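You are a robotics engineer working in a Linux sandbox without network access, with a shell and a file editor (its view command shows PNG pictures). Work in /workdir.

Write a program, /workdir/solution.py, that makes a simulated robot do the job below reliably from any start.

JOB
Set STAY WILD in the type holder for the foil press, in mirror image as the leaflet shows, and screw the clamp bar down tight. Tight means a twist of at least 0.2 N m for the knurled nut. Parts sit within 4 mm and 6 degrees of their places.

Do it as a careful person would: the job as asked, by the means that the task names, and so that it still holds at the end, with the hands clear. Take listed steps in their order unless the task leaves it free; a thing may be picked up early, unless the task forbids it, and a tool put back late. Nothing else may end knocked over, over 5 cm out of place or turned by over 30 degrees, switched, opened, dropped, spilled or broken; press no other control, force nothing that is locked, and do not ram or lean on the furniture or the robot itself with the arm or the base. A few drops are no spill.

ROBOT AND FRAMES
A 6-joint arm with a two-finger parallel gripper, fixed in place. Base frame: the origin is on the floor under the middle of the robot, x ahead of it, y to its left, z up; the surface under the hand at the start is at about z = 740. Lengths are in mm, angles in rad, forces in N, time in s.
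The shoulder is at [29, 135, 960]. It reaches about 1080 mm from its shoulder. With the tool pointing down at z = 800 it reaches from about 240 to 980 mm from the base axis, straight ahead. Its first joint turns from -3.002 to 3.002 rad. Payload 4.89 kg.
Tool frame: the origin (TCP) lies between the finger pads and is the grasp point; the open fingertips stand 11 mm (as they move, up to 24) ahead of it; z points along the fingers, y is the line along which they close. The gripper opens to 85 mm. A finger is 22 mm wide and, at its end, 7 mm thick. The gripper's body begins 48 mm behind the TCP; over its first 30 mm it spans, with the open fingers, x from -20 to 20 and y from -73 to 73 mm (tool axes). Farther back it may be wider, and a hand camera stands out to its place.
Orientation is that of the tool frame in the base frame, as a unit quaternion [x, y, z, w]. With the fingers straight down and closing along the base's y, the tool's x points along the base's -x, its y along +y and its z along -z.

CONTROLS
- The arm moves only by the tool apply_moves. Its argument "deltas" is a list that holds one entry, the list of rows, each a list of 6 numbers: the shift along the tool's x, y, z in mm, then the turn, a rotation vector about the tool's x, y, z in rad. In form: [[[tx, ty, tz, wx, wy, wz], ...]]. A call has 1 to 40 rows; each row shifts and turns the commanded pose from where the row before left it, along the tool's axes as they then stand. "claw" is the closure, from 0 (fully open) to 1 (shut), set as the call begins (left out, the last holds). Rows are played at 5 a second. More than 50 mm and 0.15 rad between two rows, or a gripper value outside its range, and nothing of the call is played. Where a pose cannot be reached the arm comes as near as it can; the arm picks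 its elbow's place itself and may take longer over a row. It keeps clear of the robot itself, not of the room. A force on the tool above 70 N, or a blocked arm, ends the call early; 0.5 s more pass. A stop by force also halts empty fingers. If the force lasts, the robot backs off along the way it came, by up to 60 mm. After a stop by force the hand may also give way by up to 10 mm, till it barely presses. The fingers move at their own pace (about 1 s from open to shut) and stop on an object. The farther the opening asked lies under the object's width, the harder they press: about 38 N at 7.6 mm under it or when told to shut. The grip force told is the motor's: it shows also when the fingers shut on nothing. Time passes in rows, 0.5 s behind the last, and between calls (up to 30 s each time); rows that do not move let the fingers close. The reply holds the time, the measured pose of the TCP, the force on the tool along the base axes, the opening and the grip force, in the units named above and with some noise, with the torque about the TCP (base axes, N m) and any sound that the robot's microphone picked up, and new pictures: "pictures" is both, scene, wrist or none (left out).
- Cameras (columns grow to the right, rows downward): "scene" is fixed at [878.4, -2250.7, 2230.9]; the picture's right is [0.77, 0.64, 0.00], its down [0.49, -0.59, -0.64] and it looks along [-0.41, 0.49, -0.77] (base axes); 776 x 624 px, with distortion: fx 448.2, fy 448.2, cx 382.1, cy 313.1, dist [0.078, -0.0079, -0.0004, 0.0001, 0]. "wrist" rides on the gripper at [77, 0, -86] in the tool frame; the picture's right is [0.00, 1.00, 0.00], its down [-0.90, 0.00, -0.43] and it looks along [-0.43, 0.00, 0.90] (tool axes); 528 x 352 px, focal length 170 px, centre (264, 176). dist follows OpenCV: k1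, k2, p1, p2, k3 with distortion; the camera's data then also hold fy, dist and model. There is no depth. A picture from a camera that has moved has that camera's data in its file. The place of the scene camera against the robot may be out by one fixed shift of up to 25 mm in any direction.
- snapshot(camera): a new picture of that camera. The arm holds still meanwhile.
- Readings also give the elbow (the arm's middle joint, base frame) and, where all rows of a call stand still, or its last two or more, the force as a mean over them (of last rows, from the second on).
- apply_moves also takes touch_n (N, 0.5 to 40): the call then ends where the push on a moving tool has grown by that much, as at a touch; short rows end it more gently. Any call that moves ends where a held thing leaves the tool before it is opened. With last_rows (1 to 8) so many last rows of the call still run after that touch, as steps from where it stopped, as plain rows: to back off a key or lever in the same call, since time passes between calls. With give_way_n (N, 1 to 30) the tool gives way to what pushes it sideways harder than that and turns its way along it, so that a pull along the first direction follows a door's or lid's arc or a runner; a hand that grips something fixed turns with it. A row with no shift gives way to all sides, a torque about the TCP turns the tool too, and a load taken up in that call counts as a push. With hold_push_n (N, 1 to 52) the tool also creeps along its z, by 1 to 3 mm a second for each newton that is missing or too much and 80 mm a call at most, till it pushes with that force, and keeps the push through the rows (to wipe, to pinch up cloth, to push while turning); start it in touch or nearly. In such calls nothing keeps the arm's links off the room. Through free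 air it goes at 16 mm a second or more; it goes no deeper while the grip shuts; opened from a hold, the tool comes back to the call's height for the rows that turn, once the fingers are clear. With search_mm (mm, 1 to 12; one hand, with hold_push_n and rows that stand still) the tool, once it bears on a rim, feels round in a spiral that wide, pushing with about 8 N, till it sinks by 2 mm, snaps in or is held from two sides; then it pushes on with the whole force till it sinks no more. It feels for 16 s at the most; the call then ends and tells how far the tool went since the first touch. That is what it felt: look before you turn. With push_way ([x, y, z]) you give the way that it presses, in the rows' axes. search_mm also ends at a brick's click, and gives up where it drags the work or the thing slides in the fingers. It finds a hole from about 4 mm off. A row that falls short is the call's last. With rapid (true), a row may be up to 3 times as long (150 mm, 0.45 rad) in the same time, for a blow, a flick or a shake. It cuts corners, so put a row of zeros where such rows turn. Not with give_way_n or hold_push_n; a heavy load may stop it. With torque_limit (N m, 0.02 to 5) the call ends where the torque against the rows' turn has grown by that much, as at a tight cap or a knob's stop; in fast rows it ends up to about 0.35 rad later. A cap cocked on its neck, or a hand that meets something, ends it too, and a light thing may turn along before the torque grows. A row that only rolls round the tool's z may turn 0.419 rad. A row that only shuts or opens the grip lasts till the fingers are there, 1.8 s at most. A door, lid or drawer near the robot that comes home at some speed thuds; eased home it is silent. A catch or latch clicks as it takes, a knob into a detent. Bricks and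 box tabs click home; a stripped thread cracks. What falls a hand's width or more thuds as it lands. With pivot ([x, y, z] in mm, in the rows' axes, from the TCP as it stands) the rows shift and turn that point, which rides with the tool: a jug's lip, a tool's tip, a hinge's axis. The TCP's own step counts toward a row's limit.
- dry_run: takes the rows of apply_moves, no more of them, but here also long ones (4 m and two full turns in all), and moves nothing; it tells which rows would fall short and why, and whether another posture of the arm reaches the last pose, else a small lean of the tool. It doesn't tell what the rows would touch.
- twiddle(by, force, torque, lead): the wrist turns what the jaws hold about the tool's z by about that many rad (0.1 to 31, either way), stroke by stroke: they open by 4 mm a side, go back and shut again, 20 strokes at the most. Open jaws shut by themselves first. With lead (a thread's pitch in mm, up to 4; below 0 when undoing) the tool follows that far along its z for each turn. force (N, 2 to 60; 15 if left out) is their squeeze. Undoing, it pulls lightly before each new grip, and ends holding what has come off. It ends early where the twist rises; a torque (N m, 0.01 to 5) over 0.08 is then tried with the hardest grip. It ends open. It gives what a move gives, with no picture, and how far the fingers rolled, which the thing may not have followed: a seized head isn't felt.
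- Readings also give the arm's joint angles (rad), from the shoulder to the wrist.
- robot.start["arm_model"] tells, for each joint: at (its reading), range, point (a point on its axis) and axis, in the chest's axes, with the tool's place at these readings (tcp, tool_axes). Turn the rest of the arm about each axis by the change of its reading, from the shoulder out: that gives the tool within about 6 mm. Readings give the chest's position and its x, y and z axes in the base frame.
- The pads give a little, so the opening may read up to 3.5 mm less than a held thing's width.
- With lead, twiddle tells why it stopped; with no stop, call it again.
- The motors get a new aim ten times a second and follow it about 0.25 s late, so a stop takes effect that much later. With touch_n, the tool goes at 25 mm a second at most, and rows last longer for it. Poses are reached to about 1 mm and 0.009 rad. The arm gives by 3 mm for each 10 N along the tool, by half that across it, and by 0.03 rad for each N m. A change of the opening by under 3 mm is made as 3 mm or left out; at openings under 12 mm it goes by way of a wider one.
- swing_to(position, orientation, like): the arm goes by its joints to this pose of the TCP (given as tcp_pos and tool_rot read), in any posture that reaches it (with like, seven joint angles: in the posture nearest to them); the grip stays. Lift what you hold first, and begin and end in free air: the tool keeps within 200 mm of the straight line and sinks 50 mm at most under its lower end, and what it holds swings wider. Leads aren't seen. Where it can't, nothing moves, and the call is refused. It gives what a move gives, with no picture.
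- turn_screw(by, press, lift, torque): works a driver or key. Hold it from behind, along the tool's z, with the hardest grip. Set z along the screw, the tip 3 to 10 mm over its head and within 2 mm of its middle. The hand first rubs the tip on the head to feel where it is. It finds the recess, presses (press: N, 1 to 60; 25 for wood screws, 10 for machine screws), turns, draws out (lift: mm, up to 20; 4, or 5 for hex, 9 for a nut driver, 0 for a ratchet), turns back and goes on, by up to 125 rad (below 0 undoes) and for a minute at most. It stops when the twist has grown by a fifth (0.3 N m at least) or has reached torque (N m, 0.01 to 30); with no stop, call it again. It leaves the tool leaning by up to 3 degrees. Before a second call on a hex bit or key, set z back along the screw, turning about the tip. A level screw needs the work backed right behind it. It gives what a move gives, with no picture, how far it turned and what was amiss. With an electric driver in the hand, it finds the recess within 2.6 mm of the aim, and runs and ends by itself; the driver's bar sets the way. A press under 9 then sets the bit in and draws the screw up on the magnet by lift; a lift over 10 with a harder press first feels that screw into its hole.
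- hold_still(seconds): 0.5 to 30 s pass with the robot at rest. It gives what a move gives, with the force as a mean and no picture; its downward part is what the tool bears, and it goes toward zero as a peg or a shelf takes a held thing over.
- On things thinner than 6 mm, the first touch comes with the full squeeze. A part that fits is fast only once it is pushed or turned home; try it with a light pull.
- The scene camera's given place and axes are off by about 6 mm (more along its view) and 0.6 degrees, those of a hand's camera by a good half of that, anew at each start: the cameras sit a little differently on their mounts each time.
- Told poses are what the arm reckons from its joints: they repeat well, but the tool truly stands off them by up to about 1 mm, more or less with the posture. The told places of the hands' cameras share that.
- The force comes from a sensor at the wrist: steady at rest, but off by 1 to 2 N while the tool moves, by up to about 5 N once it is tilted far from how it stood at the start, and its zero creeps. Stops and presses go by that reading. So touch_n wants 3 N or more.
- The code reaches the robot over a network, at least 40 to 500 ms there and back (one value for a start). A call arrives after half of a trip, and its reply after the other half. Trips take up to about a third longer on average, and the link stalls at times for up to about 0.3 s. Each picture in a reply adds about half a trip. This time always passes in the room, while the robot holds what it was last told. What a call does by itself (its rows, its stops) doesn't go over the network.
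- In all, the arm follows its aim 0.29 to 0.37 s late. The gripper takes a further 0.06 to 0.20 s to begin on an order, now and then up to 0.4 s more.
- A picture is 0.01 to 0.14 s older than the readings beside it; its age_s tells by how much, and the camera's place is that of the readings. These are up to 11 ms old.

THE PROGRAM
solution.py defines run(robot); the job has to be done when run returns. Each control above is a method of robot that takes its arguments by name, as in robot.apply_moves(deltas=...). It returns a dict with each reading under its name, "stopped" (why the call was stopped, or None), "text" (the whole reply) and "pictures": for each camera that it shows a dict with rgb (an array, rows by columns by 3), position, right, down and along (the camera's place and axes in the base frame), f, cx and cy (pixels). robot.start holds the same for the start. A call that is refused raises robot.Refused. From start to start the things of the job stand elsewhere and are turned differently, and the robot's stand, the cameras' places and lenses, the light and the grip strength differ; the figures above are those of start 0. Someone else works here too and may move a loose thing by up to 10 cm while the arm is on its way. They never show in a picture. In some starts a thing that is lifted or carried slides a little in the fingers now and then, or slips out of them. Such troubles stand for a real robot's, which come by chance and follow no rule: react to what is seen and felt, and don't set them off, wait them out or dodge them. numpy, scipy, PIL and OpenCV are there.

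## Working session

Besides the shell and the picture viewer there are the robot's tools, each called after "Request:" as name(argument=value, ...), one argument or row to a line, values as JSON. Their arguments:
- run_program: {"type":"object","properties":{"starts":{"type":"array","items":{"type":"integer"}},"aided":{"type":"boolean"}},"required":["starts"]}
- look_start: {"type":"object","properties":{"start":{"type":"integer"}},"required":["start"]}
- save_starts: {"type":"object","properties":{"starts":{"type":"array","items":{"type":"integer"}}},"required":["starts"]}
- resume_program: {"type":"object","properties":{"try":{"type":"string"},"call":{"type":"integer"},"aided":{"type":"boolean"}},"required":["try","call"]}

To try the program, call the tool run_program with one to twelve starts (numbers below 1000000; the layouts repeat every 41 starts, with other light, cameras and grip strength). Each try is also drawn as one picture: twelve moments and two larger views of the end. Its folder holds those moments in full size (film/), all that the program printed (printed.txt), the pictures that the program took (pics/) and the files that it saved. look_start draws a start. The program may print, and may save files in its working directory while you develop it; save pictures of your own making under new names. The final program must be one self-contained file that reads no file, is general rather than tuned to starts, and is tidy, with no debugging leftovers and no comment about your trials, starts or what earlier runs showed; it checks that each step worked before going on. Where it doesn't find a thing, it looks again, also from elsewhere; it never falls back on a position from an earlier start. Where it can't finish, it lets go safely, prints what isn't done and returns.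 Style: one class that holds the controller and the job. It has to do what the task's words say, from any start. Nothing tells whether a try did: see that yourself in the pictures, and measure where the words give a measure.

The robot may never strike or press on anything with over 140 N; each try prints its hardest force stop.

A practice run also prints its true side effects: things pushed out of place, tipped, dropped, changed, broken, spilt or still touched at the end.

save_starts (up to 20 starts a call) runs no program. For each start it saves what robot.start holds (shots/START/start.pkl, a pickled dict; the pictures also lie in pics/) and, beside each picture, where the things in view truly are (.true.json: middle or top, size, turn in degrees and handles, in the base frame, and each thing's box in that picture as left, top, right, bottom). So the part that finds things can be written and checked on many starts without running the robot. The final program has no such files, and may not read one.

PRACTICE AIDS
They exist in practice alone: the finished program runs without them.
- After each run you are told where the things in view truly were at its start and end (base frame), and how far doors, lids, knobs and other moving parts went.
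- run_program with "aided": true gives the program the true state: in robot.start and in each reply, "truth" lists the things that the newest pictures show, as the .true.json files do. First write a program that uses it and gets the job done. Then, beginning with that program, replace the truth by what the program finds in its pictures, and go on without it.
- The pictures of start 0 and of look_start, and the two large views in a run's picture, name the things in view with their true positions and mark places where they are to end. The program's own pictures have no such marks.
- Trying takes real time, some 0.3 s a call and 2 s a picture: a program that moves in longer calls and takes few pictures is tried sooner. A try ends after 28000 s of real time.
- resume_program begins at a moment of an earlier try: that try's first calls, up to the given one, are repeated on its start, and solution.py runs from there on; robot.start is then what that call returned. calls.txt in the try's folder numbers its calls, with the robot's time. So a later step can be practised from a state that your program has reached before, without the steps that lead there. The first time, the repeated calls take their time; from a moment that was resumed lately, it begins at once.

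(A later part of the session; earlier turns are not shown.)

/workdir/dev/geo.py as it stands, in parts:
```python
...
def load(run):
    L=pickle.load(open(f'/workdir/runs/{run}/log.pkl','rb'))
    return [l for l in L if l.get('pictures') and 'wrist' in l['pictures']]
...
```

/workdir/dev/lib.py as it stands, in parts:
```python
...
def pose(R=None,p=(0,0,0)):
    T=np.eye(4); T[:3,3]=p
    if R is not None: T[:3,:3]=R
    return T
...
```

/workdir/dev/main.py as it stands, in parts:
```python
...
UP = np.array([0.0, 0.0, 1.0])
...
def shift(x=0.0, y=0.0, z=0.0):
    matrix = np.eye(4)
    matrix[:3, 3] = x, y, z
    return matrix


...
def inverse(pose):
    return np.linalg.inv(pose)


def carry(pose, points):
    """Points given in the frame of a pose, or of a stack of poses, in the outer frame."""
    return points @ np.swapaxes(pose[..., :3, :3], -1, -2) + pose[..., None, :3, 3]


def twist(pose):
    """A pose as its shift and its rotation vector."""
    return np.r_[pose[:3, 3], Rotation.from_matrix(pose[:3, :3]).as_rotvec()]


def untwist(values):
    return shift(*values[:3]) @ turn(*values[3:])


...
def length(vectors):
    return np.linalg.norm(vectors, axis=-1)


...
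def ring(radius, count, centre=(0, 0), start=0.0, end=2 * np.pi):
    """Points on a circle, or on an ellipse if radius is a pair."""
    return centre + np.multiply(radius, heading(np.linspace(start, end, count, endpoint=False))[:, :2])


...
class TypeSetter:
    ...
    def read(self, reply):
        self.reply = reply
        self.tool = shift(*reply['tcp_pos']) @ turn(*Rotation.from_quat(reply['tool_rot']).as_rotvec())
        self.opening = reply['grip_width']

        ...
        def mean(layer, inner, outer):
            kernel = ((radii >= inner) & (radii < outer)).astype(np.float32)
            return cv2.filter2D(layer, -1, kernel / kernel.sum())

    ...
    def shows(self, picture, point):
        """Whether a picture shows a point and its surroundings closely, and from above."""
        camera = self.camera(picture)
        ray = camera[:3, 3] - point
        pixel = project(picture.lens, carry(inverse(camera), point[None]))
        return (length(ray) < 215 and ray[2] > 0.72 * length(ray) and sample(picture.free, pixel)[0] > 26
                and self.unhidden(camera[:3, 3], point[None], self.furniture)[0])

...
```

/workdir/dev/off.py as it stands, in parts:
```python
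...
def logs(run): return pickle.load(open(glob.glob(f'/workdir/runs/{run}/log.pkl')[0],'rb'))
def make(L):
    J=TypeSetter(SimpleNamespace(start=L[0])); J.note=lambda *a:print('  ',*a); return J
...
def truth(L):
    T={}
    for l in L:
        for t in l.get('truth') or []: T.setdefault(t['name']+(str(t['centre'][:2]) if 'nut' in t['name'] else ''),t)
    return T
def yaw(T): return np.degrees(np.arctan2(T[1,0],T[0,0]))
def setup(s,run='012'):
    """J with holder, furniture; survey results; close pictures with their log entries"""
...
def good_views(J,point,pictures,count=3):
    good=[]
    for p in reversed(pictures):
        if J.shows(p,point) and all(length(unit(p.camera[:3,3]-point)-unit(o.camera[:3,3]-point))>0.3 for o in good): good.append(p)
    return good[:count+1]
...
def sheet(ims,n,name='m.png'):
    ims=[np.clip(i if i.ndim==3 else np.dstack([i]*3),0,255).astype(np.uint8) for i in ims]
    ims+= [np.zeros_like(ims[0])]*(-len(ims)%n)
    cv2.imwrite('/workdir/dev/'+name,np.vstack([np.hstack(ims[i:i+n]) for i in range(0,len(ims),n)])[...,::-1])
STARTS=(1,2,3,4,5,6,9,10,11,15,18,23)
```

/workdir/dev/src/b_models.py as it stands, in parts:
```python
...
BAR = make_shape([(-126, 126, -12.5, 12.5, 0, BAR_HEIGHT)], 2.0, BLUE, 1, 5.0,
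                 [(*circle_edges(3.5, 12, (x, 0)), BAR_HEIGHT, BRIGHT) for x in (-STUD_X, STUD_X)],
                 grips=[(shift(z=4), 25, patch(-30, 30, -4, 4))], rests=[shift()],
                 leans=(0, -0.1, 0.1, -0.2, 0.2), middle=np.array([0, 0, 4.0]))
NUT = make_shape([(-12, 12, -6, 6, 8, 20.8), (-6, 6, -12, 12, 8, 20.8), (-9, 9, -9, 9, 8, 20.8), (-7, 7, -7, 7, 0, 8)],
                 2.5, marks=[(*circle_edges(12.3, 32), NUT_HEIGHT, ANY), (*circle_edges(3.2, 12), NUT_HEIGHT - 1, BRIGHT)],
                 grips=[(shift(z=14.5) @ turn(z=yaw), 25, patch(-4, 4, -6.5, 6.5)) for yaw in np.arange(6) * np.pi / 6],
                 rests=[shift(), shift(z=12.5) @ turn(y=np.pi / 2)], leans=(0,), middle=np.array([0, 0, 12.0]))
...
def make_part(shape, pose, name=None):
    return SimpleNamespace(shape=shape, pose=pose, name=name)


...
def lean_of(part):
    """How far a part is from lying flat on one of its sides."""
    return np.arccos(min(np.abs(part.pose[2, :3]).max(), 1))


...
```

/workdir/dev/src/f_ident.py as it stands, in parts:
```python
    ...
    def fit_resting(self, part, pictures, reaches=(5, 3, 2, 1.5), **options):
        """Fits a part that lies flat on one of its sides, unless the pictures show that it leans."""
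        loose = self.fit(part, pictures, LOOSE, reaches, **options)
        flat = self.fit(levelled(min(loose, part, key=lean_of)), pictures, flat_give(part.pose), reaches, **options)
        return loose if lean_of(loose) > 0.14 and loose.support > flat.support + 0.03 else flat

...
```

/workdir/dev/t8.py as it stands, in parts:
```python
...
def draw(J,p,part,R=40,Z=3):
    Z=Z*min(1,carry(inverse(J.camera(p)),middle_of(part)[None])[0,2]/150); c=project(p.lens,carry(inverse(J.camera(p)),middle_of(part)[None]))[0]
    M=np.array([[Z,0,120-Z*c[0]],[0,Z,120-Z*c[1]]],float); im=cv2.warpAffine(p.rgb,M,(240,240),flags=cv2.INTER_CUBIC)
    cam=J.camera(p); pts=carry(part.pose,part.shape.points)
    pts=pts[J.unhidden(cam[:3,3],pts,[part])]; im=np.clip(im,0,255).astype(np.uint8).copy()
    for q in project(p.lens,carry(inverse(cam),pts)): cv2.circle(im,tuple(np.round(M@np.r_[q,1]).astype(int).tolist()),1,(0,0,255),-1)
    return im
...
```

View /workdir/dev/m1.png

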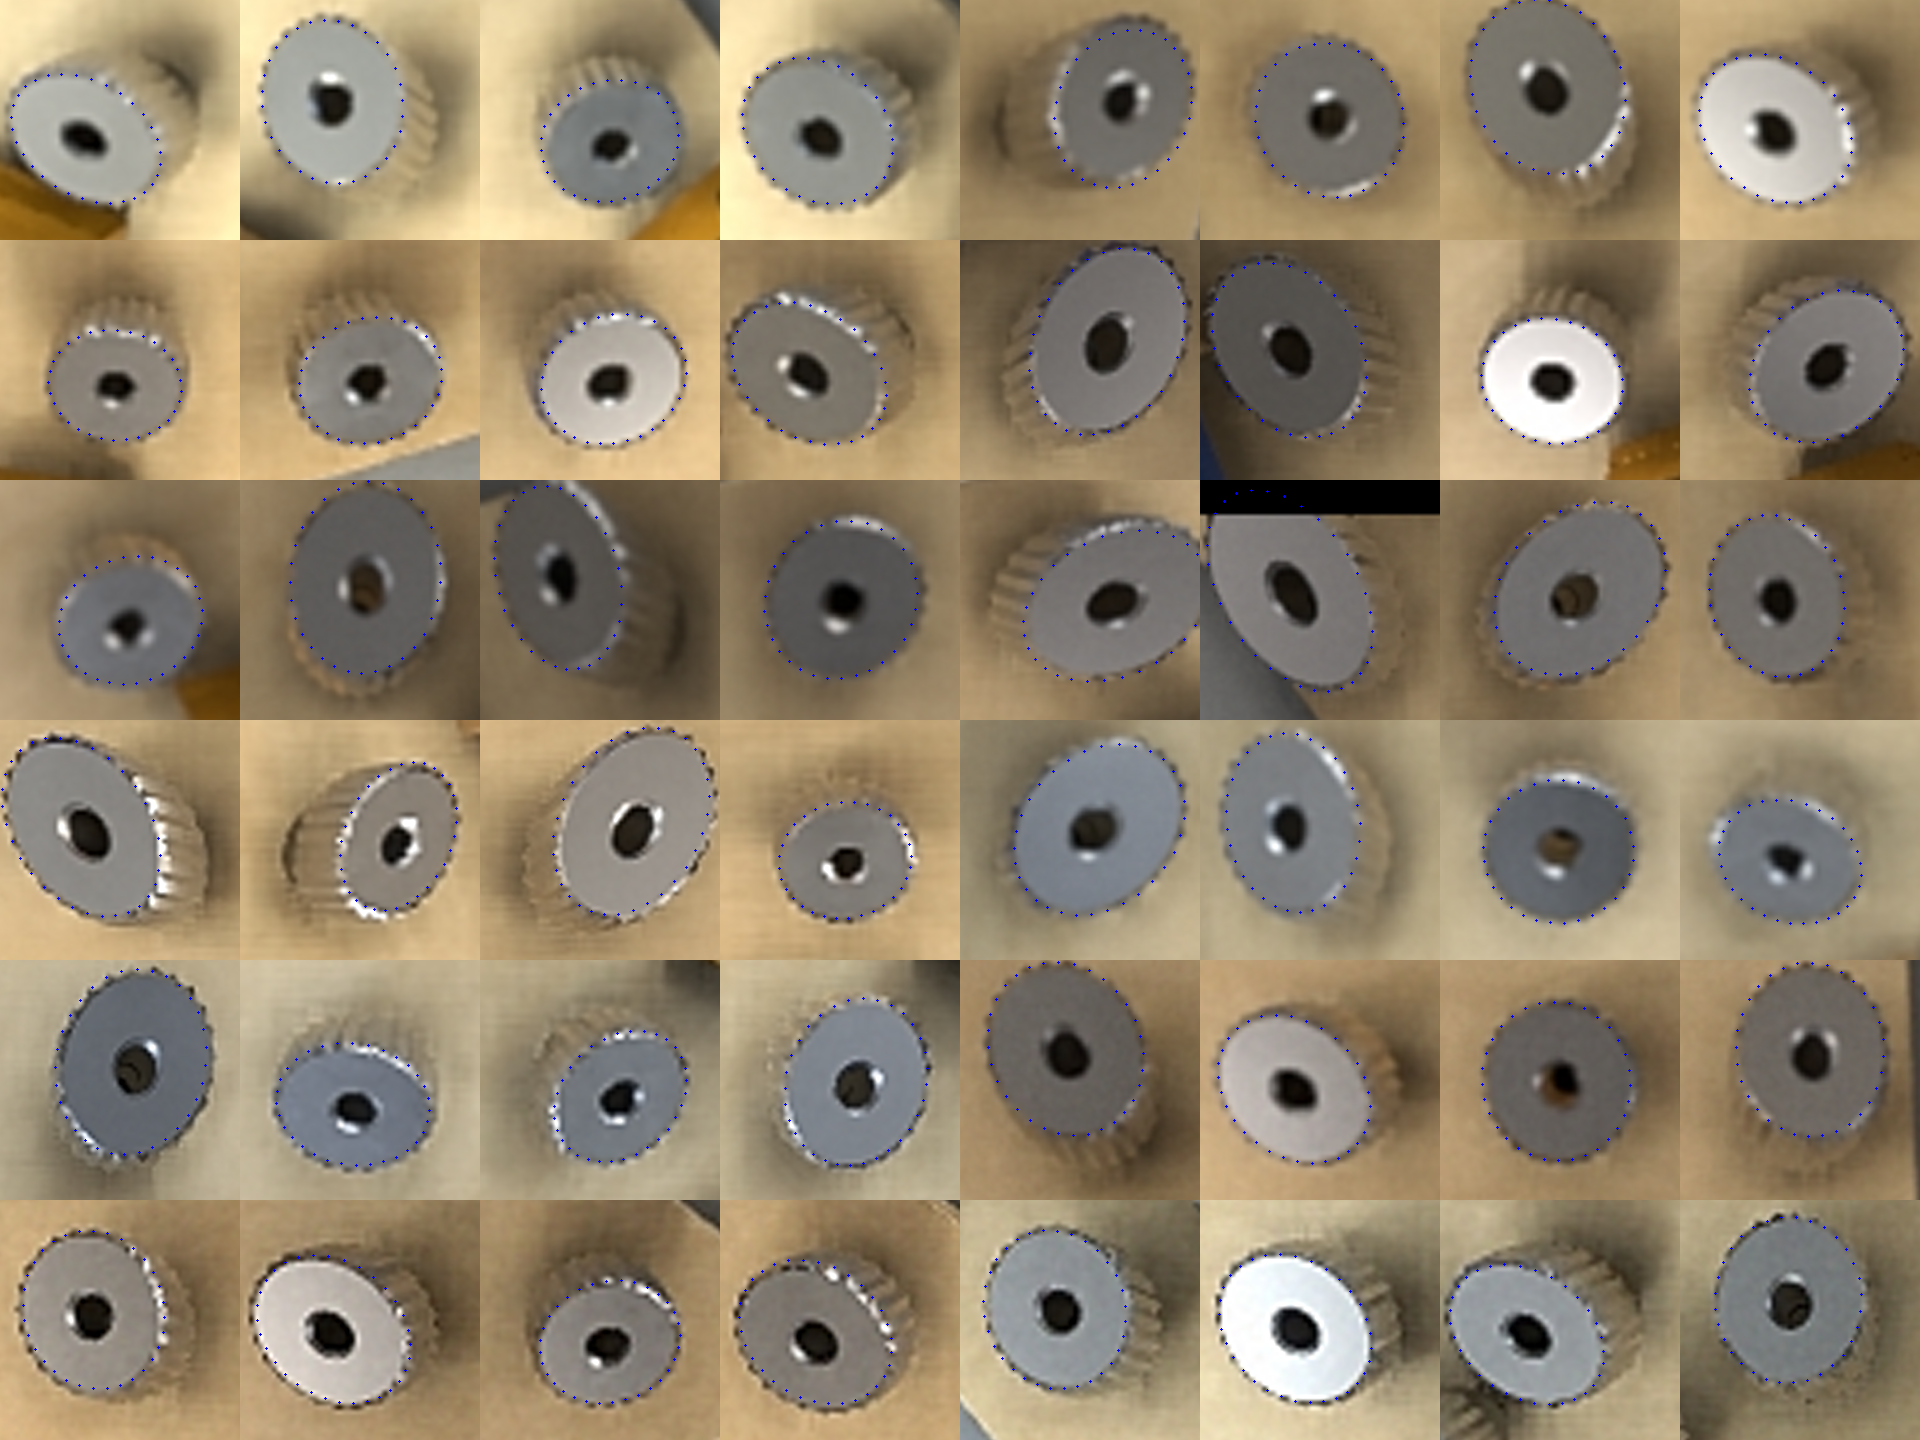

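```bash
cd /workdir/dev; sed -i 's/(\*circle_edges(3.2, 12), NUT_HEIGHT - 1, BRIGHT)/(*circle_edges(3.0, 16), NUT_HEIGHT, BRIGHT)/' src/b_models.py
cat > t11.py <<'EOF'
from off import *
from t8 import draw
ims=[]
for s in STARTS:
    J,L,d,close,sv=setup(s); T=truth(L)
    N={tuple(t['centre']) for l in L for t in l.get('truth') or [] if 'nut' in t['name']}
    o=[]
    for p,v in d['n'][:4]:
        t=min(N,key=lambda c:length(np.array(c[:2])-p[:2])); g=good_views(J,p+12*UP,close)
        if not g: continue
        f=max((J.fit_resting(make_part(NUT,shift(*p+(*e,0))),g,(6,4,2.5,1.5)) for e in [(0,0),*ring(6,5)]),key=lambda f:f.support)
        o.append((f.pose[:3,3]-t+(0,0,10),round(float(f.support),2),round(float(lean_of(f)),2)))
    print(s,o)
    bar=make_part(BAR,shift(z=16)@d['bar']); P=[p for p in close if any(J.shows(p,q) for q in carry(bar.pose,np.array([[-110,0,8],[0,0,8],[110,0,8.]])))]
    if not P: continue
    f=J.fit_resting(bar,P,(9,6,4,2.5,1.5)); t=T['clamp bar']
    print('   bar',len(P),bar.pose[:3,3]-t['centre'],f.pose[:3,3]-t['centre'],(yaw(f.pose)-t['yaw']+90)%180-90,round(f.support,2),round(f.mark_support,2),lean_of(f))
    for x in (-110,110):
      for p in P:
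        q=carry(f.pose,np.array([[x,0,8.]]))[0]
        if J.shows(p,q):
            ff=make_part(SimpleNamespace(**{**vars(BAR),'middle':np.array([x,0,8.])}),f.pose); ims.append(draw(J,p,ff,Z=5)); break
sheet(ims,6,'m1.png')
EOF
python t11.py
```

```text
1 [(array([-0.25, -0.64,  0.32]), 0.58, 0.0), (array([ 0.06, -0.27,  0.91]), 0.62, 0.0), (array([-148.62,  235.52,  -42.9 ]), 0.19, 0.0), (array([-415.77,  243.32,   -6.29]), 0.16, 0.0)]
   bar 6 [-0.11 -0.76 -4.  ] [ 0.28 -0.41 -3.88] 0.262288812111251 0.82 0.68 2.6721733486402797e-06
2 [(array([-1.19,  0.91,  0.43]), 0.51, 0.0), (array([-1.06,  4.44,  0.34]), 0.67, 0.15)]
   bar 5 [-2.87  3.02 -4.  ] [ 0.35  1.39 -6.45] 0.5371228150967795 0.58 0.39 2.4507314252321036e-06
3 [(array([-0.1 ,  0.07,  0.26]), 0.61, 0.0), (array([-0.36, -0.18,  0.14]), 0.67, 0.0), (array([-316.01,  491.53,    6.14]), 0.12, 0.48)]
   bar 3 [-0.41 -0.02 -4.  ] [ 0.77 -0.27 -5.17] 0.34085166092938834 0.79 0.67 3.415845415063728e-06
4 [(array([-0.16, -1.61,  0.03]), 0.63, 0.0), (array([ 0.04, -0.93, -0.16]), 0.72, 0.0), (array([-483.93,  185.69,    7.36]), 0.13, 0.0), (array([-567.01,  419.03,   -3.17]), 0.16, 0.0)]
   bar 6 [-0.54 -2.42 -4.  ] [ 1.06 -0.98 -4.78] -0.11290090097509164 0.73 0.64 7.77449431840729e-06
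5 [(array([ 0.78, -0.9 ,  0.16]), 0.52, 0.0), (array([ 0.13, -1.86,  0.26]), 0.47, 0.0), (array([-547.33,  377.3 ,  -10.79]), 0.16, 0.0), (array([-492.1 ,  413.18,   -3.67]), 0.13, 0.51)]
   bar 3 [ 0.93 -1.66 -4.  ] [ 0.13 -0.4  -3.94] 0.007913096067625247 0.69 0.58 2.9069870268445973e-06
6 [(array([-1.11,  0.28, -1.27]), 0.47, 0.0), (array([0.14, 0.08, 0.88]), 0.55, 0.0), (array([-538.18,  448.67,   -4.96]), 0.18, 0.33), (array([-536.17,  420.04,    2.95]), 0.13, 0.0)]
   bar 5 [ 1.09  0.19 -4.  ] [ 1.17  0.82 -5.63] -0.15946093924071647 0.67 0.54 2.3961234003175382e-06
9 [(array([ 1.09, -0.02,  0.47]), 0.59, 0.0), (array([0.07, 0.11, 0.69]), 0.59, 0.0), (array([-171.28,  260.  ,   25.02]), 0.22, 0.0)]
   bar 5 [-0.64 -0.69 -4.  ] [-0.19  0.14 -3.79] -0.5506440726240953 0.83 0.52 2.9531003806909344e-06
10 [(array([0.86, 0.1 , 0.88]), 0.6, 0.0), (array([ 0.13,  1.39, -0.49]), 0.51, 0.0), (array([-483.37,  293.59,   -9.11]), 0.12, 0.65)]
   bar 4 [ 0.26 -0.03 -4.  ] [ 0.91  0.86 -5.13] -0.30093954889576935 0.67 0.52 1.670060562513817e-06
11 [(array([-0.89, -0.93,  1.13]), 0.61, 0.0), (array([-0.52, -0.65,  0.25]), 0.61, 0.0), (array([-213.74,  234.1 ,   -5.23]), 0.19, 0.31)]
   bar 4 [-1.11 -1.76 -4.  ] [-0.17 -1.08 -4.2 ] -0.09518695928488796 0.81 0.68 2.2237206100772833e-06
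15 [(array([ 1.54,  1.79, -0.75]), 0.58, 0.0), (array([ 0.44,  1.44, -0.5 ]), 0.61, 0.0), (array([-483.83,  482.48,   -9.5 ]), 0.27, 0.43), (array([-419.46,  523.54,   -4.5 ]), 0.14, 0.0)]
   bar 1 [ 1.72 -0.2  -4.  ] [  8.73  -1.09 -12.21] -0.23422695411113637 0.83 0.66 2.3276357876976346e-07
18 [(array([ 0.35, -0.97,  0.2 ]), 0.58, 0.0), (array([-0.96, -0.91,  0.44]), 0.58, 0.0)]
   bar 5 [ 0.18 -0.52 -4.  ] [-0.36  0.66 -4.7 ] 0.5542740166383737 0.69 0.39 3.3154665081740372e-06
23 [(array([ 0.7 ,  0.09, -0.07]), 0.59, 0.0), (array([ 0.46,  0.31, -0.62]), 0.61, 0.0), (array([-254.95,  155.57,    4.34]), 0.28, 0.0), (array([-294.43,  223.55,   -9.2 ]), 0.16, 0.19)]
   bar 4 [ 1.63 -2.28 -4.  ] [ 1.12 -0.15 -3.94] -0.4690522767475045 0.76 0.6 2.413344150175519e-06
```

View /workdir/dev/m1.png

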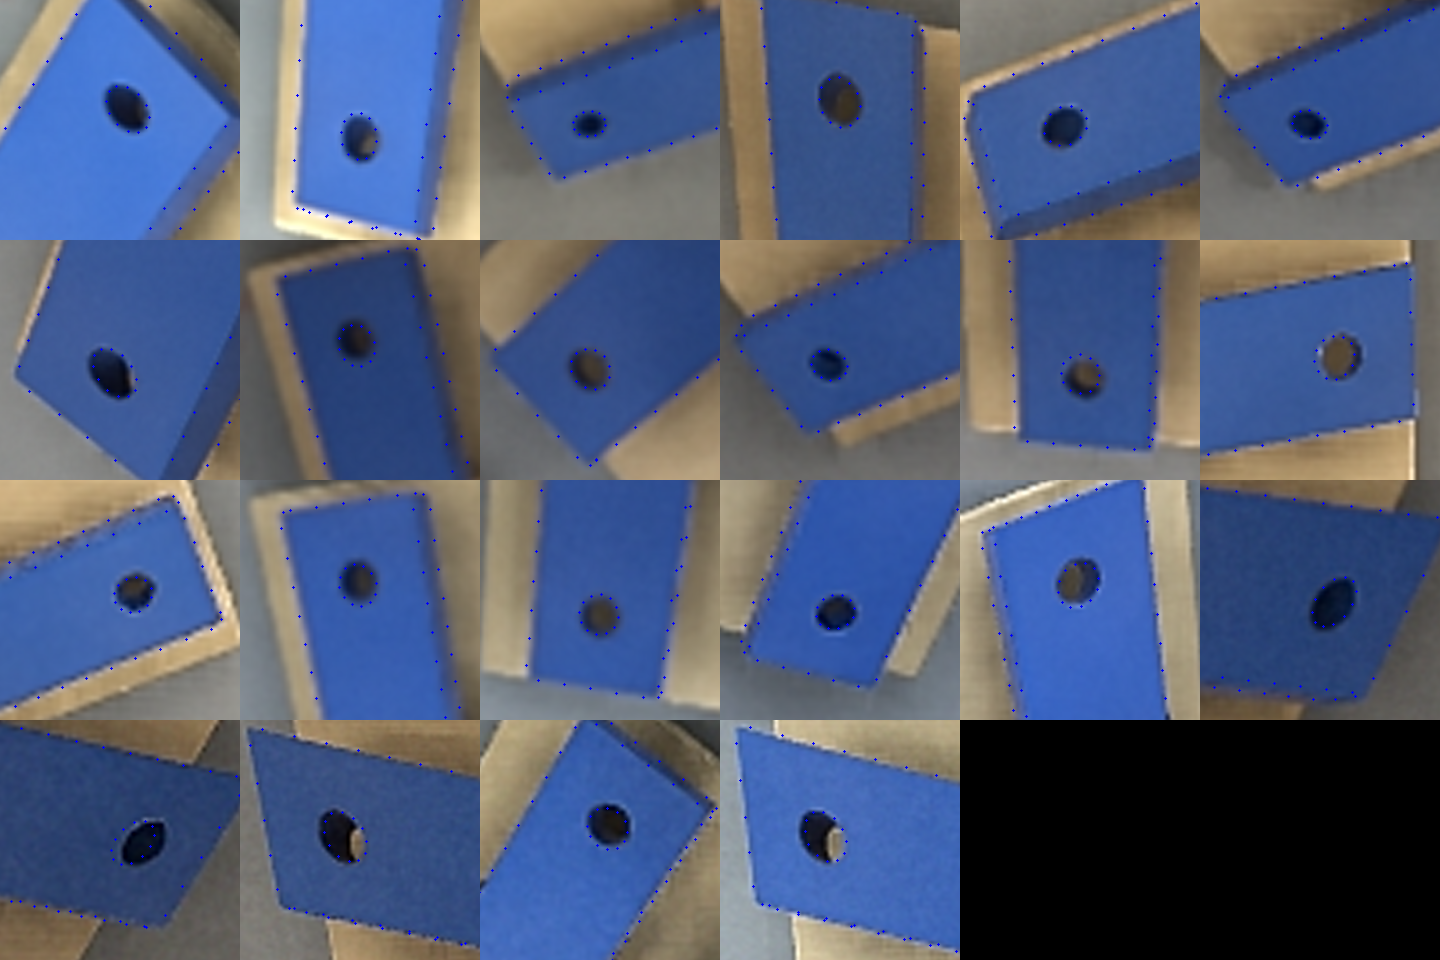

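```bash
cd /workdir/dev; sed -i 's/BAR_HEIGHT, BRIGHT) for x in/BAR_HEIGHT, BLUE) for x in/' src/b_models.py
cat > t12.py <<'EOF'
from off import *
for s in (1,2,9):
    L=logs(f'012_start{s}'); J=make(L); cmd=J.tool.copy(); E=[];F=[]
    for l in L[1:]:
        prev=J.tool.copy(); J.read(l)
        for r in l['args']['deltas'][0]: cmd=cmd@untwist(np.array(r)); prev=prev@untwist(np.array(r))
        E.append(twist(inverse(cmd)@J.tool)); F.append(twist(inverse(prev)@J.tool))
    E=np.array(E)*[1,1,1,1e3,1e3,1e3];F=np.array(F)*[1,1,1,1e3,1e3,1e3]
    print(s,'cum',E.mean(0),E.std(0),'rel',F.mean(0),F.std(0))
print(np.c_[E,F][20:32]); print(L[25]['text'])
EOF
python t12.py; sed -n 1,200p e2.py | head -120
```

```text
1 cum [ 0.2  -0.27  1.18  0.35  0.56  3.02] [1.32 1.14 0.52 2.72 2.42 2.65] rel [ 0.08 -0.1  -0.05 -0.09 -0.44  0.25] [0.45 0.41 0.46 3.49 3.51 3.06]
2 cum [ 0.1  -0.11  0.39 -0.69  0.26  0.79] [0.54 0.62 0.61 1.83 3.08 3.08] rel [ 0.03  0.02 -0.02 -0.05  0.44  0.08] [0.56 0.35 0.48 2.47 2.99 3.73]
9 cum [-0.25 -0.52 -0.32  0.08 -0.18  1.15] [1.06 0.62 0.64 2.83 2.35 2.62] rel [ 0.04  0.01 -0.14 -0.17 -0.13 -0.01] [0.6  0.48 0.6  3.57 3.11 3.26]
[[  0.21   0.29  -0.23  -3.3   -1.89   0.21   0.25   0.41   0.02   1.02   0.23  -0.36]
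 [  0.29  -0.69  -0.71   0.3    1.13  -0.04   0.02  -0.39  -0.6    1.39  -2.46   0.57]
 [ -0.12  -0.01  -0.81   1.69  -1.33   0.53  -0.42   0.67  -0.1    1.39  -2.46   0.57]
 [ -0.08  -0.9   -0.82  -0.33  -0.85  -3.38   0.11  -0.87  -0.1   -1.9    0.61  -3.91]
 [  0.7   -0.61  -0.95  -4.79  -0.74   0.36   0.37  -0.19   0.06  -4.71  -0.64   3.86]
 [ -1.03  -1.07  -0.55   0.47   0.94   1.19  -1.12  -0.38   1.12   4.01  -2.36   0.82]
 [ -0.27  -0.56  -1.16  -2.67   4.33  -0.53   0.73   0.53  -0.8   -3.19   3.14  -1.43]
 [ -0.56  -1.34  -0.37   2.67   5.01   6.92  -0.15  -0.99  -0.6    4.46   0.25   7.46]
 [  0.92  -0.89  -0.96   4.92  -1.68   9.19   0.17   0.53  -0.38   5.99  -5.4    1.12]
 [ -0.12  -0.75  -0.9    4.68  -1.64   4.48   0.25   1.66  -0.27  -0.19   0.32  -4.68]
 [  0.23  -1.12  -0.82   4.62   0.45   1.99   0.72  -0.63  -0.39  -0.05   2.1   -2.5 ]
 [  0.02  -1.13  -0.63  -5.72  -1.16   0.83  -0.59   0.3    0.4  -10.02  -1.89  -1.71]]
t: 86.9
tcp_pos: [453.4, 654.4, 828.2]
tool_rot: [-0.136, 0.983, 0.11, 0.063]
wrist_force: [0.3, 0.9, -0.3]
wrist_torque: [-0.09, 0.07, 0.06]
grip_width: 85.1
finger_force: 0.2
joint angles: [0.824, 0.728, 0.0, 1.497, 2.463, 1.482, 0.562]
elbow: [247.0, 212.0, 1277.1]
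joints allow a turn about the tool's z of: [2.443, -3.491]
chest position: [-0.0, 0.0, 959.9]
chest axes: [[1.0, 0.0, 0.0], [0.0, 1.0, 0.0], [0.0, 0.0, 1.0]]
def tip_ahead(w): return 24-57.15+np.sqrt(57.15**2-(w/2-6.2)**2)
def run(robot):
    A=Arm(robot); out=open('out.txt','w')
    import builtins; _p=builtins.print; builtins.print=lambda *a,**k:_p(*a,file=out,flush=True)
    try: job(robot,A)
    finally: A.save(); builtins.print=_p
def job(robot,A):
    def truth():
        l=robot.snapshot(camera='scene'); return l['truth']
    def get(n): return [t for t in truth() if t['name']==n]
    def fr(t,z): return pose(turn(0,0,np.radians(t['yaw'])),(*t['centre'][:2],z))
    def sh(x=0,y=0,z=0): return pose(None,(x,y,z))
    H=pose(turn(0,0,np.radians(-33.85)),(547,487,740))@sh(-.4,-.45)
    def rep(l):
        print('   in H',np.round((inv(H)@A.T)[:3,3],2),'F',np.round(H[:3,:3].T@l['wrist_force'],1),'M',np.round(H[:3,:3].T@l['wrist_torque'],2),'w',l['grip_width'],l['finger_force'],'|',[s for s in l['text'].split('\n') if s.split(':')[0] not in ('t','tcp_pos','tool_rot','wrist_force','wrist_torque','grip_width','finger_force','joint angles','elbow','chest position','chest axes',"joints allow a turn about the tool's z of")]); return l
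    def rel(v,step,tag,**kw): return rep(A.go(pose(A.T[:3,:3],A.T[:3,3]+H[:3,:3]@v),step=step,tag=tag,**kw))
    rel([0,0,30],40,'up')
    B=fr(get('clamp bar')[0],756)
    G=pose(down(np.pi),(0,0,2+tip_ahead(25)))
    A.go(B@sh(z=70)@G,claw=1-42/85,ease=(.4,.1),tag='hover',pictures='wrist')
    rep(A.go(B@G,step=5,still=1,tag='down',touch_n=6,pictures='wrist'))
    rep(A.go(A.T,claw=1,tag='shut'))
    rep(A.go(B@sh(z=90)@G,tag='lift',still=3,pictures='wrist'))
    P=H@sh(0,20.2,43)
    rep(A.go(P@sh(z=50)@G,ease=(.4,.1),tag='over'))
    rep(A.go(P@sh(z=4)@G,step=10,ease=(.4,.1),still=1,tag='near',pictures='wrist'))
    l=rel([0,0,-13],1,'seat',touch_n=5,pictures='wrist')
    if l['stopped'] and (inv(H)@A.T)[2,3]>43+G[2,3]-4:
        A.take(robot.apply_moves(deltas=[[[0]*6]*5],hold_push_n=8,search_mm=4,pictures='wrist'),'search'); rep(A.last)
    print(get('clamp bar'))
    rep(A.go(A.T,claw=1-33/85,tag='open',still=3))
    rel([0,0,60],20,'leave',pictures='wrist')
    print(get('clamp bar'),get('type holder'))
    for k,sx in enumerate((1,-1)):
        N=get('knurled nut'); print(N)
        t=[n for n in N if n['foot_top_z'][0]<750][0]; B=pose(turn(0,0,np.radians(-36)),(*t['centre'][:2],748))
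        G=pose(down(np.pi),(0,0,11+tip_ahead(25)))
        A.go(B@sh(z=70)@G,claw=1-38/85,ease=(.4,.1),tag='hover',pictures='wrist')
        rep(A.go(B@G,step=5,still=1,tag='down',touch_n=6,pictures='wrist'))
        rep(A.go(A.T,claw=1,tag='shut'))
        rep(A.go(B@sh(z=90)@G,tag='lift',still=3,pictures='wrist'))
        P=H@sh(112.5*sx,20.2,43)
        rep(A.go(P@sh(z=50)@G,ease=(.4,.1),tag='over'))
        rep(A.go(P@sh(z=4)@G,step=10,ease=(.4,.1),still=1,tag='near',pictures='wrist'))
        l=rel([0,0,-13],1,'seat',touch_n=5,pictures='wrist')
        if k:
            A.take(robot.apply_moves(deltas=[[[0]*6]*5],hold_push_n=8,search_mm=3,pictures='wrist'),'search'); rep(A.last)
        for j in range(7):
            A.take(robot.twiddle(by=31,force=15,torque=0.3,lead=1.0),'tw'); print(A.last['t']); rep(A.last); print(get('knurled nut'),get('type holder'))
            if 'twist' in A.last['text']: break
        rel([0,0,60],20,'leave',pictures='wrist')
```

```bash
cd /workdir/dev; cat e1.py | sed -n 1,70p; cat e3.py | sed -n 12,60p; grep -h "stopped\|touch" ../runs/00[89]*/out.txt ../runs/01[01]*/out.txt | cut -c1-330 | head -30; python - <<'EOF'
import pickle,glob,numpy as np
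from scipy.spatial.transform import Rotation as R
for s in (0,3,7,12):
    st=pickle.load(open(f'/workdir/shots/{s}/start.pkl','rb')); p=st['pictures']['wrist']; r=R.from_quat(st['tool_rot']).as_matrix()
    print(np.round(r.T@(np.array(p['position'])-st['tcp_pos']),2), np.round(r.T@p['along'],3), st['arm_model']['point'][0], st['chest position'])
EOF
```

```text
def tip_ahead(w): return 24-57.15+np.sqrt(57.15**2-(w/2-6.2)**2)
def run(robot):
    A=Arm(robot); out=open('out.txt','w')
    import builtins; _p=builtins.print; builtins.print=lambda *a,**k:_p(*a,file=out,flush=True)
    try: job(robot,A)
    finally: A.save(); builtins.print=_p
def job(robot,A):
    def truth():
        l=robot.snapshot(camera='scene'); return {t['name']+(str(i) if 'nut' in t['name'] else ''):t for i,t in enumerate(l['truth'])}
    TR=truth()
    def fr(t,z): return pose(turn(0,0,np.radians(t['yaw'])),(*t['centre'][:2],z))
    H=fr(TR['type holder'],740)
    names=['letter s','letter t','letter a','letter y','star','letter w','letter i','letter l','letter d']
    W=[19,20,23,22,25,30,13,17,21]
    def sh(x=0,y=0,z=0): return pose(None,(x,y,z))
    def fine(T,tag='fine',**kw):
        for k in range(4):
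            E=inv(T)@A.T
            if np.linalg.norm(E[:3,3])<.3 and np.linalg.norm(Rot.from_matrix(E[:3,:3]).as_rotvec())<.006: break
            A.go(T,step=2,still=1,tag=tag)
    def rel(v,step,tag,**kw):
        l=A.go(pose(A.T[:3,:3],A.T[:3,3]+H[:3,:3]@v),step=step,tag=tag,**kw)
        print('   in H',np.round((inv(H)@A.T)[:3,3],2),'F',np.round(H[:3,:3].T@l['wrist_force'],1),'M',np.round(H[:3,:3].T@l['wrist_torque'],2)); return l
    edge=96.5
    for n,w in zip(names,W):
        TR.update(truth()); t=TR[n+' type block']; B=fr(t,t['foot_top_z'][0])
        gx=min(0,w/2-1.5-11)
        best=None
        for a in (0,np.pi):
            G=pose(down(a),(gx,-4,10.5+tip_ahead(28)))
            s=max(abs(joints(B@G)[2]),abs(joints(H@G)[2]))
            if best is None or s<best[0]: best=(s,G)
        G=best[1]; print('==',n,best[0])
        A.go(B@sh(z=70)@G,claw=1-46/85,ease=(.4,.1),tag='hover',pictures='wrist')
        A.go(B@G,step=15,ease=(.4,.1),still=1,tag='down'); fine(B@G)
        A.go(A.T,claw=1,tag='shut'); print(A.last['text'])
        A.go(B@sh(z=70)@G,tag='lift',pictures='wrist')
        x=edge-w/2-(4 if n!='letter d' else 1.5)
        P=H@sh(x,-4-2,9.5)
        A.go(P@sh(z=60)@G,ease=(.4,.1),tag='over')
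        A.go(P@sh(z=14)@G,step=15,ease=(.4,.1),still=1,tag='near',pictures='wrist'); fine(P@sh(z=14)@G)
        l=rel([0,0,-16],1.5,'rail',touch_n=4); print(l['text'])
        rel([0,0,1],1,'up',still=2)
        l=rel([0,5,0],.5,'ledge',touch_n=3); print(l['text'])
        rel([0,-1,0],.5,'back',still=2)
        l=rel([0,0,-12],1,'floor',touch_n=5); print(l['text'])
        rel([0,0,1],1,'up',still=2)
        if n!='letter d': l=rel([8,0,0],.7,'pack',touch_n=3); print(l['text'])
        A.go(A.T,claw=1-35/85,tag='open')
        rel([0,0,60],20,'leave',pictures='wrist')
        edge-=w
        print(l['t'],l['tcp_pos'],'q7',l['joint angles'][-1],'F',l['wrist_force'],'M',l['wrist_torque'][2],'w',l['grip_width'],l['finger_force'],'|',[s for s in l['text'].split('\n') if s.split(':')[0] not in ('t','tcp_pos','tool_rot','wrist_force','wrist_torque','grip_width','finger_force','joint angles','elbow','chest position','chest axes',"joints allow a turn about the tool's z of")]); return l
    print(nut())
    def to(z,q):
        T=A.T.copy(); T[2,3]=z+23.4; T[:3,:3]=T[:3,:3]@turn(0,0,q-A.last['joint angles'][-1]); A.go(T,ease=(.3,.1),still=1)
    to(775.5,-1.5)
    rep(robot.apply_moves(deltas=[[[0]*6]],claw=1))
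    for j in range(10):
        l=rep(robot.apply_moves(deltas=[[[0,0,0,0,0,.03]]*12],torque_limit=.25)); print(nut())
        if l['stopped']: break
    for j in range(8):
        l=rep(robot.apply_moves(deltas=[[[0,0,0,0,0,.01]]*4])); print(nut())
        if abs(l['wrist_torque'][2])>.45: break
    rep(robot.apply_moves(deltas=[[[0]*6]],claw=.55))
    print(nut())
    for j in range(2):
        l=rep(robot.twiddle(by=3,force=45,torque=0.3,lead=1.0)); print(nut())
rail go [608.  433.4 781.5] err [ -0.06  -0.02 -13.2 ] rot [0. 0. 0.] F [0.4, 0.1, 0.4] w 28.1 t 34.1 stopped in row 5: the force on the tool changed by as much as was asked; the commanded pose now lies on the row's line, as far along as the tool got
stopped in row 5: the force on the tool changed by as much as was asked; the commanded pose now lies on the row's line, as far along as the tool got
ledge go [610.8 437.4 795.3] err [-0.4   1.54 -0.  ] rot [0. 0. 0.] F [-0.4, -1.1, -1.5] w 28.1 t 39.2 stopped in row 10: the force on the tool changed by as much as was asked; the commanded pose now lies on the row's line, as far along as the tool got
stopped in row 10: the force on the tool changed by as much as was asked; the commanded pose now lies on the row's line, as far along as the tool got
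floor go [609.4 435.7 783.8] err [ 0.06  0.22 -4.3 ] rot [ 0.0019 -0.0006  0.0019] F [0.4, 0.3, 0.1] w 28.1 t 44.5 stopped in row 12: the force on the tool changed by as much as was asked; the commanded pose now lies on the row's line, as far along as the tool got
stopped in row 12: the force on the tool changed by as much as was asked; the commanded pose now lies on the row's line, as far along as the tool got
pack go [615.9 431.1 788.8] err [-4.81  0.28  0.38] rot [ 0.0019 -0.0006  0.    ] F [-0.5, 0.6, -0.7] w 28.1 t 49.1 stopped in row 9: the force on the tool changed by as much as was asked; the commanded pose now lies on the row's line, as far along as the tool got
stopped in row 9: the force on the tool changed by as much as was asked; the commanded pose now lies on the row's line, as far along as the tool got
floor go [593.6 447.9 769.7] err [ 0.3  -0.04 -7.5 ] rot [-0.0006 -0.0019 -0.    ] F [0.3, -0.4, 0.4] w 0.0 t 98.0 stopped in row 9: the force on the tool changed by as much as was asked; the commanded pose now lies on the row's line, as far along as the tool got
stopped in row 9: the force on the tool changed by as much as was asked; the commanded pose now lies on the row's line, as far along as the tool got
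pack go [600.6 443.3 778.2] err [-2.12 -0.23 -0.  ] rot [-0.0006 -0.0019 -0.    ] F [-0.8, 0.4, -0.3] w 0.0 t 103.3 stopped in row 12: the force on the tool changed by as much as was asked; the commanded pose now lies on the row's line, as far along as the tool got
stopped in row 12: the force on the tool changed by as much as was asked; the commanded pose now lies on the row's line, as far along as the tool got
rail go [575.2 455.9 781.5] err [  0.16   0.72 -12.2 ] rot [0. 0. 0.] F [1.0, 0.5, 0.1] w 28.1 t 138.6 stopped in row 6: the force on the tool changed by as much as was asked; the commanded pose now lies on the row's line, as far along as the tool got
stopped in row 6: the force on the tool changed by as much as was asked; the commanded pose now lies on the row's line, as far along as the tool got
ledge go [577.8 460.1 794.6] err [ 0.27 -2.28  0.31] rot [ 0.0025  0.0013 -0.    ] F [-0.2, -0.8, -1.4] w 28.1 t 143.2 stopped in row 9: the force on the tool changed by as much as was asked; the commanded pose now lies on the row's line, as far along as the tool got
stopped in row 9: the force on the tool changed by as much as was asked; the commanded pose now lies on the row's line, as far along as the tool got
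floor go [575.9 457.4 782.9] err [ 0.09 -0.07 -4.4 ] rot [0. 0. 0.] F [0.2, 0.3, 0.2] w 28.1 t 148.5 stopped in row 11: the force on the tool changed by as much as was asked; the commanded pose now lies on the row's line, as far along as the tool got
stopped in row 11: the force on the tool changed by as much as was asked; the commanded pose now lies on the row's line, as far along as the tool got
floor go [558.4 472.  770.4] err [-0.14 -0.04 -7.  ] rot [-0.0006 -0.0019  0.    ] F [0.8, -0.1, 0.5] w 0.0 t 209.6 stopped in row 10: the force on the tool changed by as much as was asked; the commanded pose now lies on the row's line, as far along as the tool got
stopped in row 10: the force on the tool changed by as much as was asked; the commanded pose now lies on the row's line, as far along as the tool got
rail go [538.5 480.7 781.6] err [  0.85   1.04 -13.5 ] rot [-0.0051  0.0037 -0.0019] F [2.4, 3.3, -2.8] w 28.1 t 254.9 stopped in row 4: the force on the tool changed by as much as was asked; the commanded pose now lies on the row's line, as far along as the tool got
stopped in row 4: the force on the tool changed by as much as was asked; the commanded pose now lies on the row's line, as far along as the tool got
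ledge go [540.7 485.3 796.8] err [ 0.42 -2.76  0.2 ] rot [0. 0. 0.] F [-0.2, -1.0, -2.0] w 28.1 t 259.5 stopped in row 9: the force on the tool changed by as much as was asked; the commanded pose now lies on the row's line, as far along as the tool got
stopped in row 9: the force on the tool changed by as much as was asked; the commanded pose now lies on the row's line, as far along as the tool got
floor go [538.3 482.5 784.8] err [-0.07  0.06 -5.3 ] rot [-0.0032  0.0031 -0.    ] F [0.4, 0.1, 0.1] w 28.1 t 264.8 stopped in row 11: the force on the tool changed by as much as was asked; the commanded pose now lies on the row's line, as far along as the tool got
stopped in row 11: the force on the tool changed by as much as was asked; the commanded pose now lies on the row's line, as far along as the tool got
rail go [515.4 496.4 781.2] err [ -0.31  -0.94 -11.2 ] rot [0.0069 0.0021 0.0025] F [2.2, 3.0, -3.2] w 28.1 t 301.1 stopped in row 6: the force on the tool changed by as much as was asked; the commanded pose now lies on the row's line, as far along as the tool got
stopped in row 6: the force on the tool changed by as much as was asked; the commanded pose now lies on the row's line, as far along as the tool got
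ledge go [518.3 500.4 794. ] err [-0.35  2.7   0.  ] rot [0. 0. 0.] F [0.3, -1.1, -2.9] w 28.1 t 305.6 stopped in row 8: the force on the tool changed by as much as was asked; the commanded pose now lies on the row's line, as far along as the tool got
stopped in row 8: the force on the tool changed by as much as was asked; the commanded pose now lies on the row's line, as far along as the tool got
[ 77.63   0.2  -86.16] [-0.43  -0.001  0.903] [60.0, 0.0, 0.0] [0.1, 0.0, 959.9]
[ 77.6   0.4 -86. ] [-0.43   0.001  0.903] [60.0, 0.0, 0.0] [0.1, 0.1, 959.8]
[ 76.8  -1.  -86.3] [-0.429  0.001  0.903] [60.0, 0.0, 0.0] [0.0, -0.1, 959.9]
[ 77.7  -0.1 -86.3] [-0.43  -0.     0.903] [60.0, 0.0, 0.0] [-0.0, 0.1, 960.0]
```

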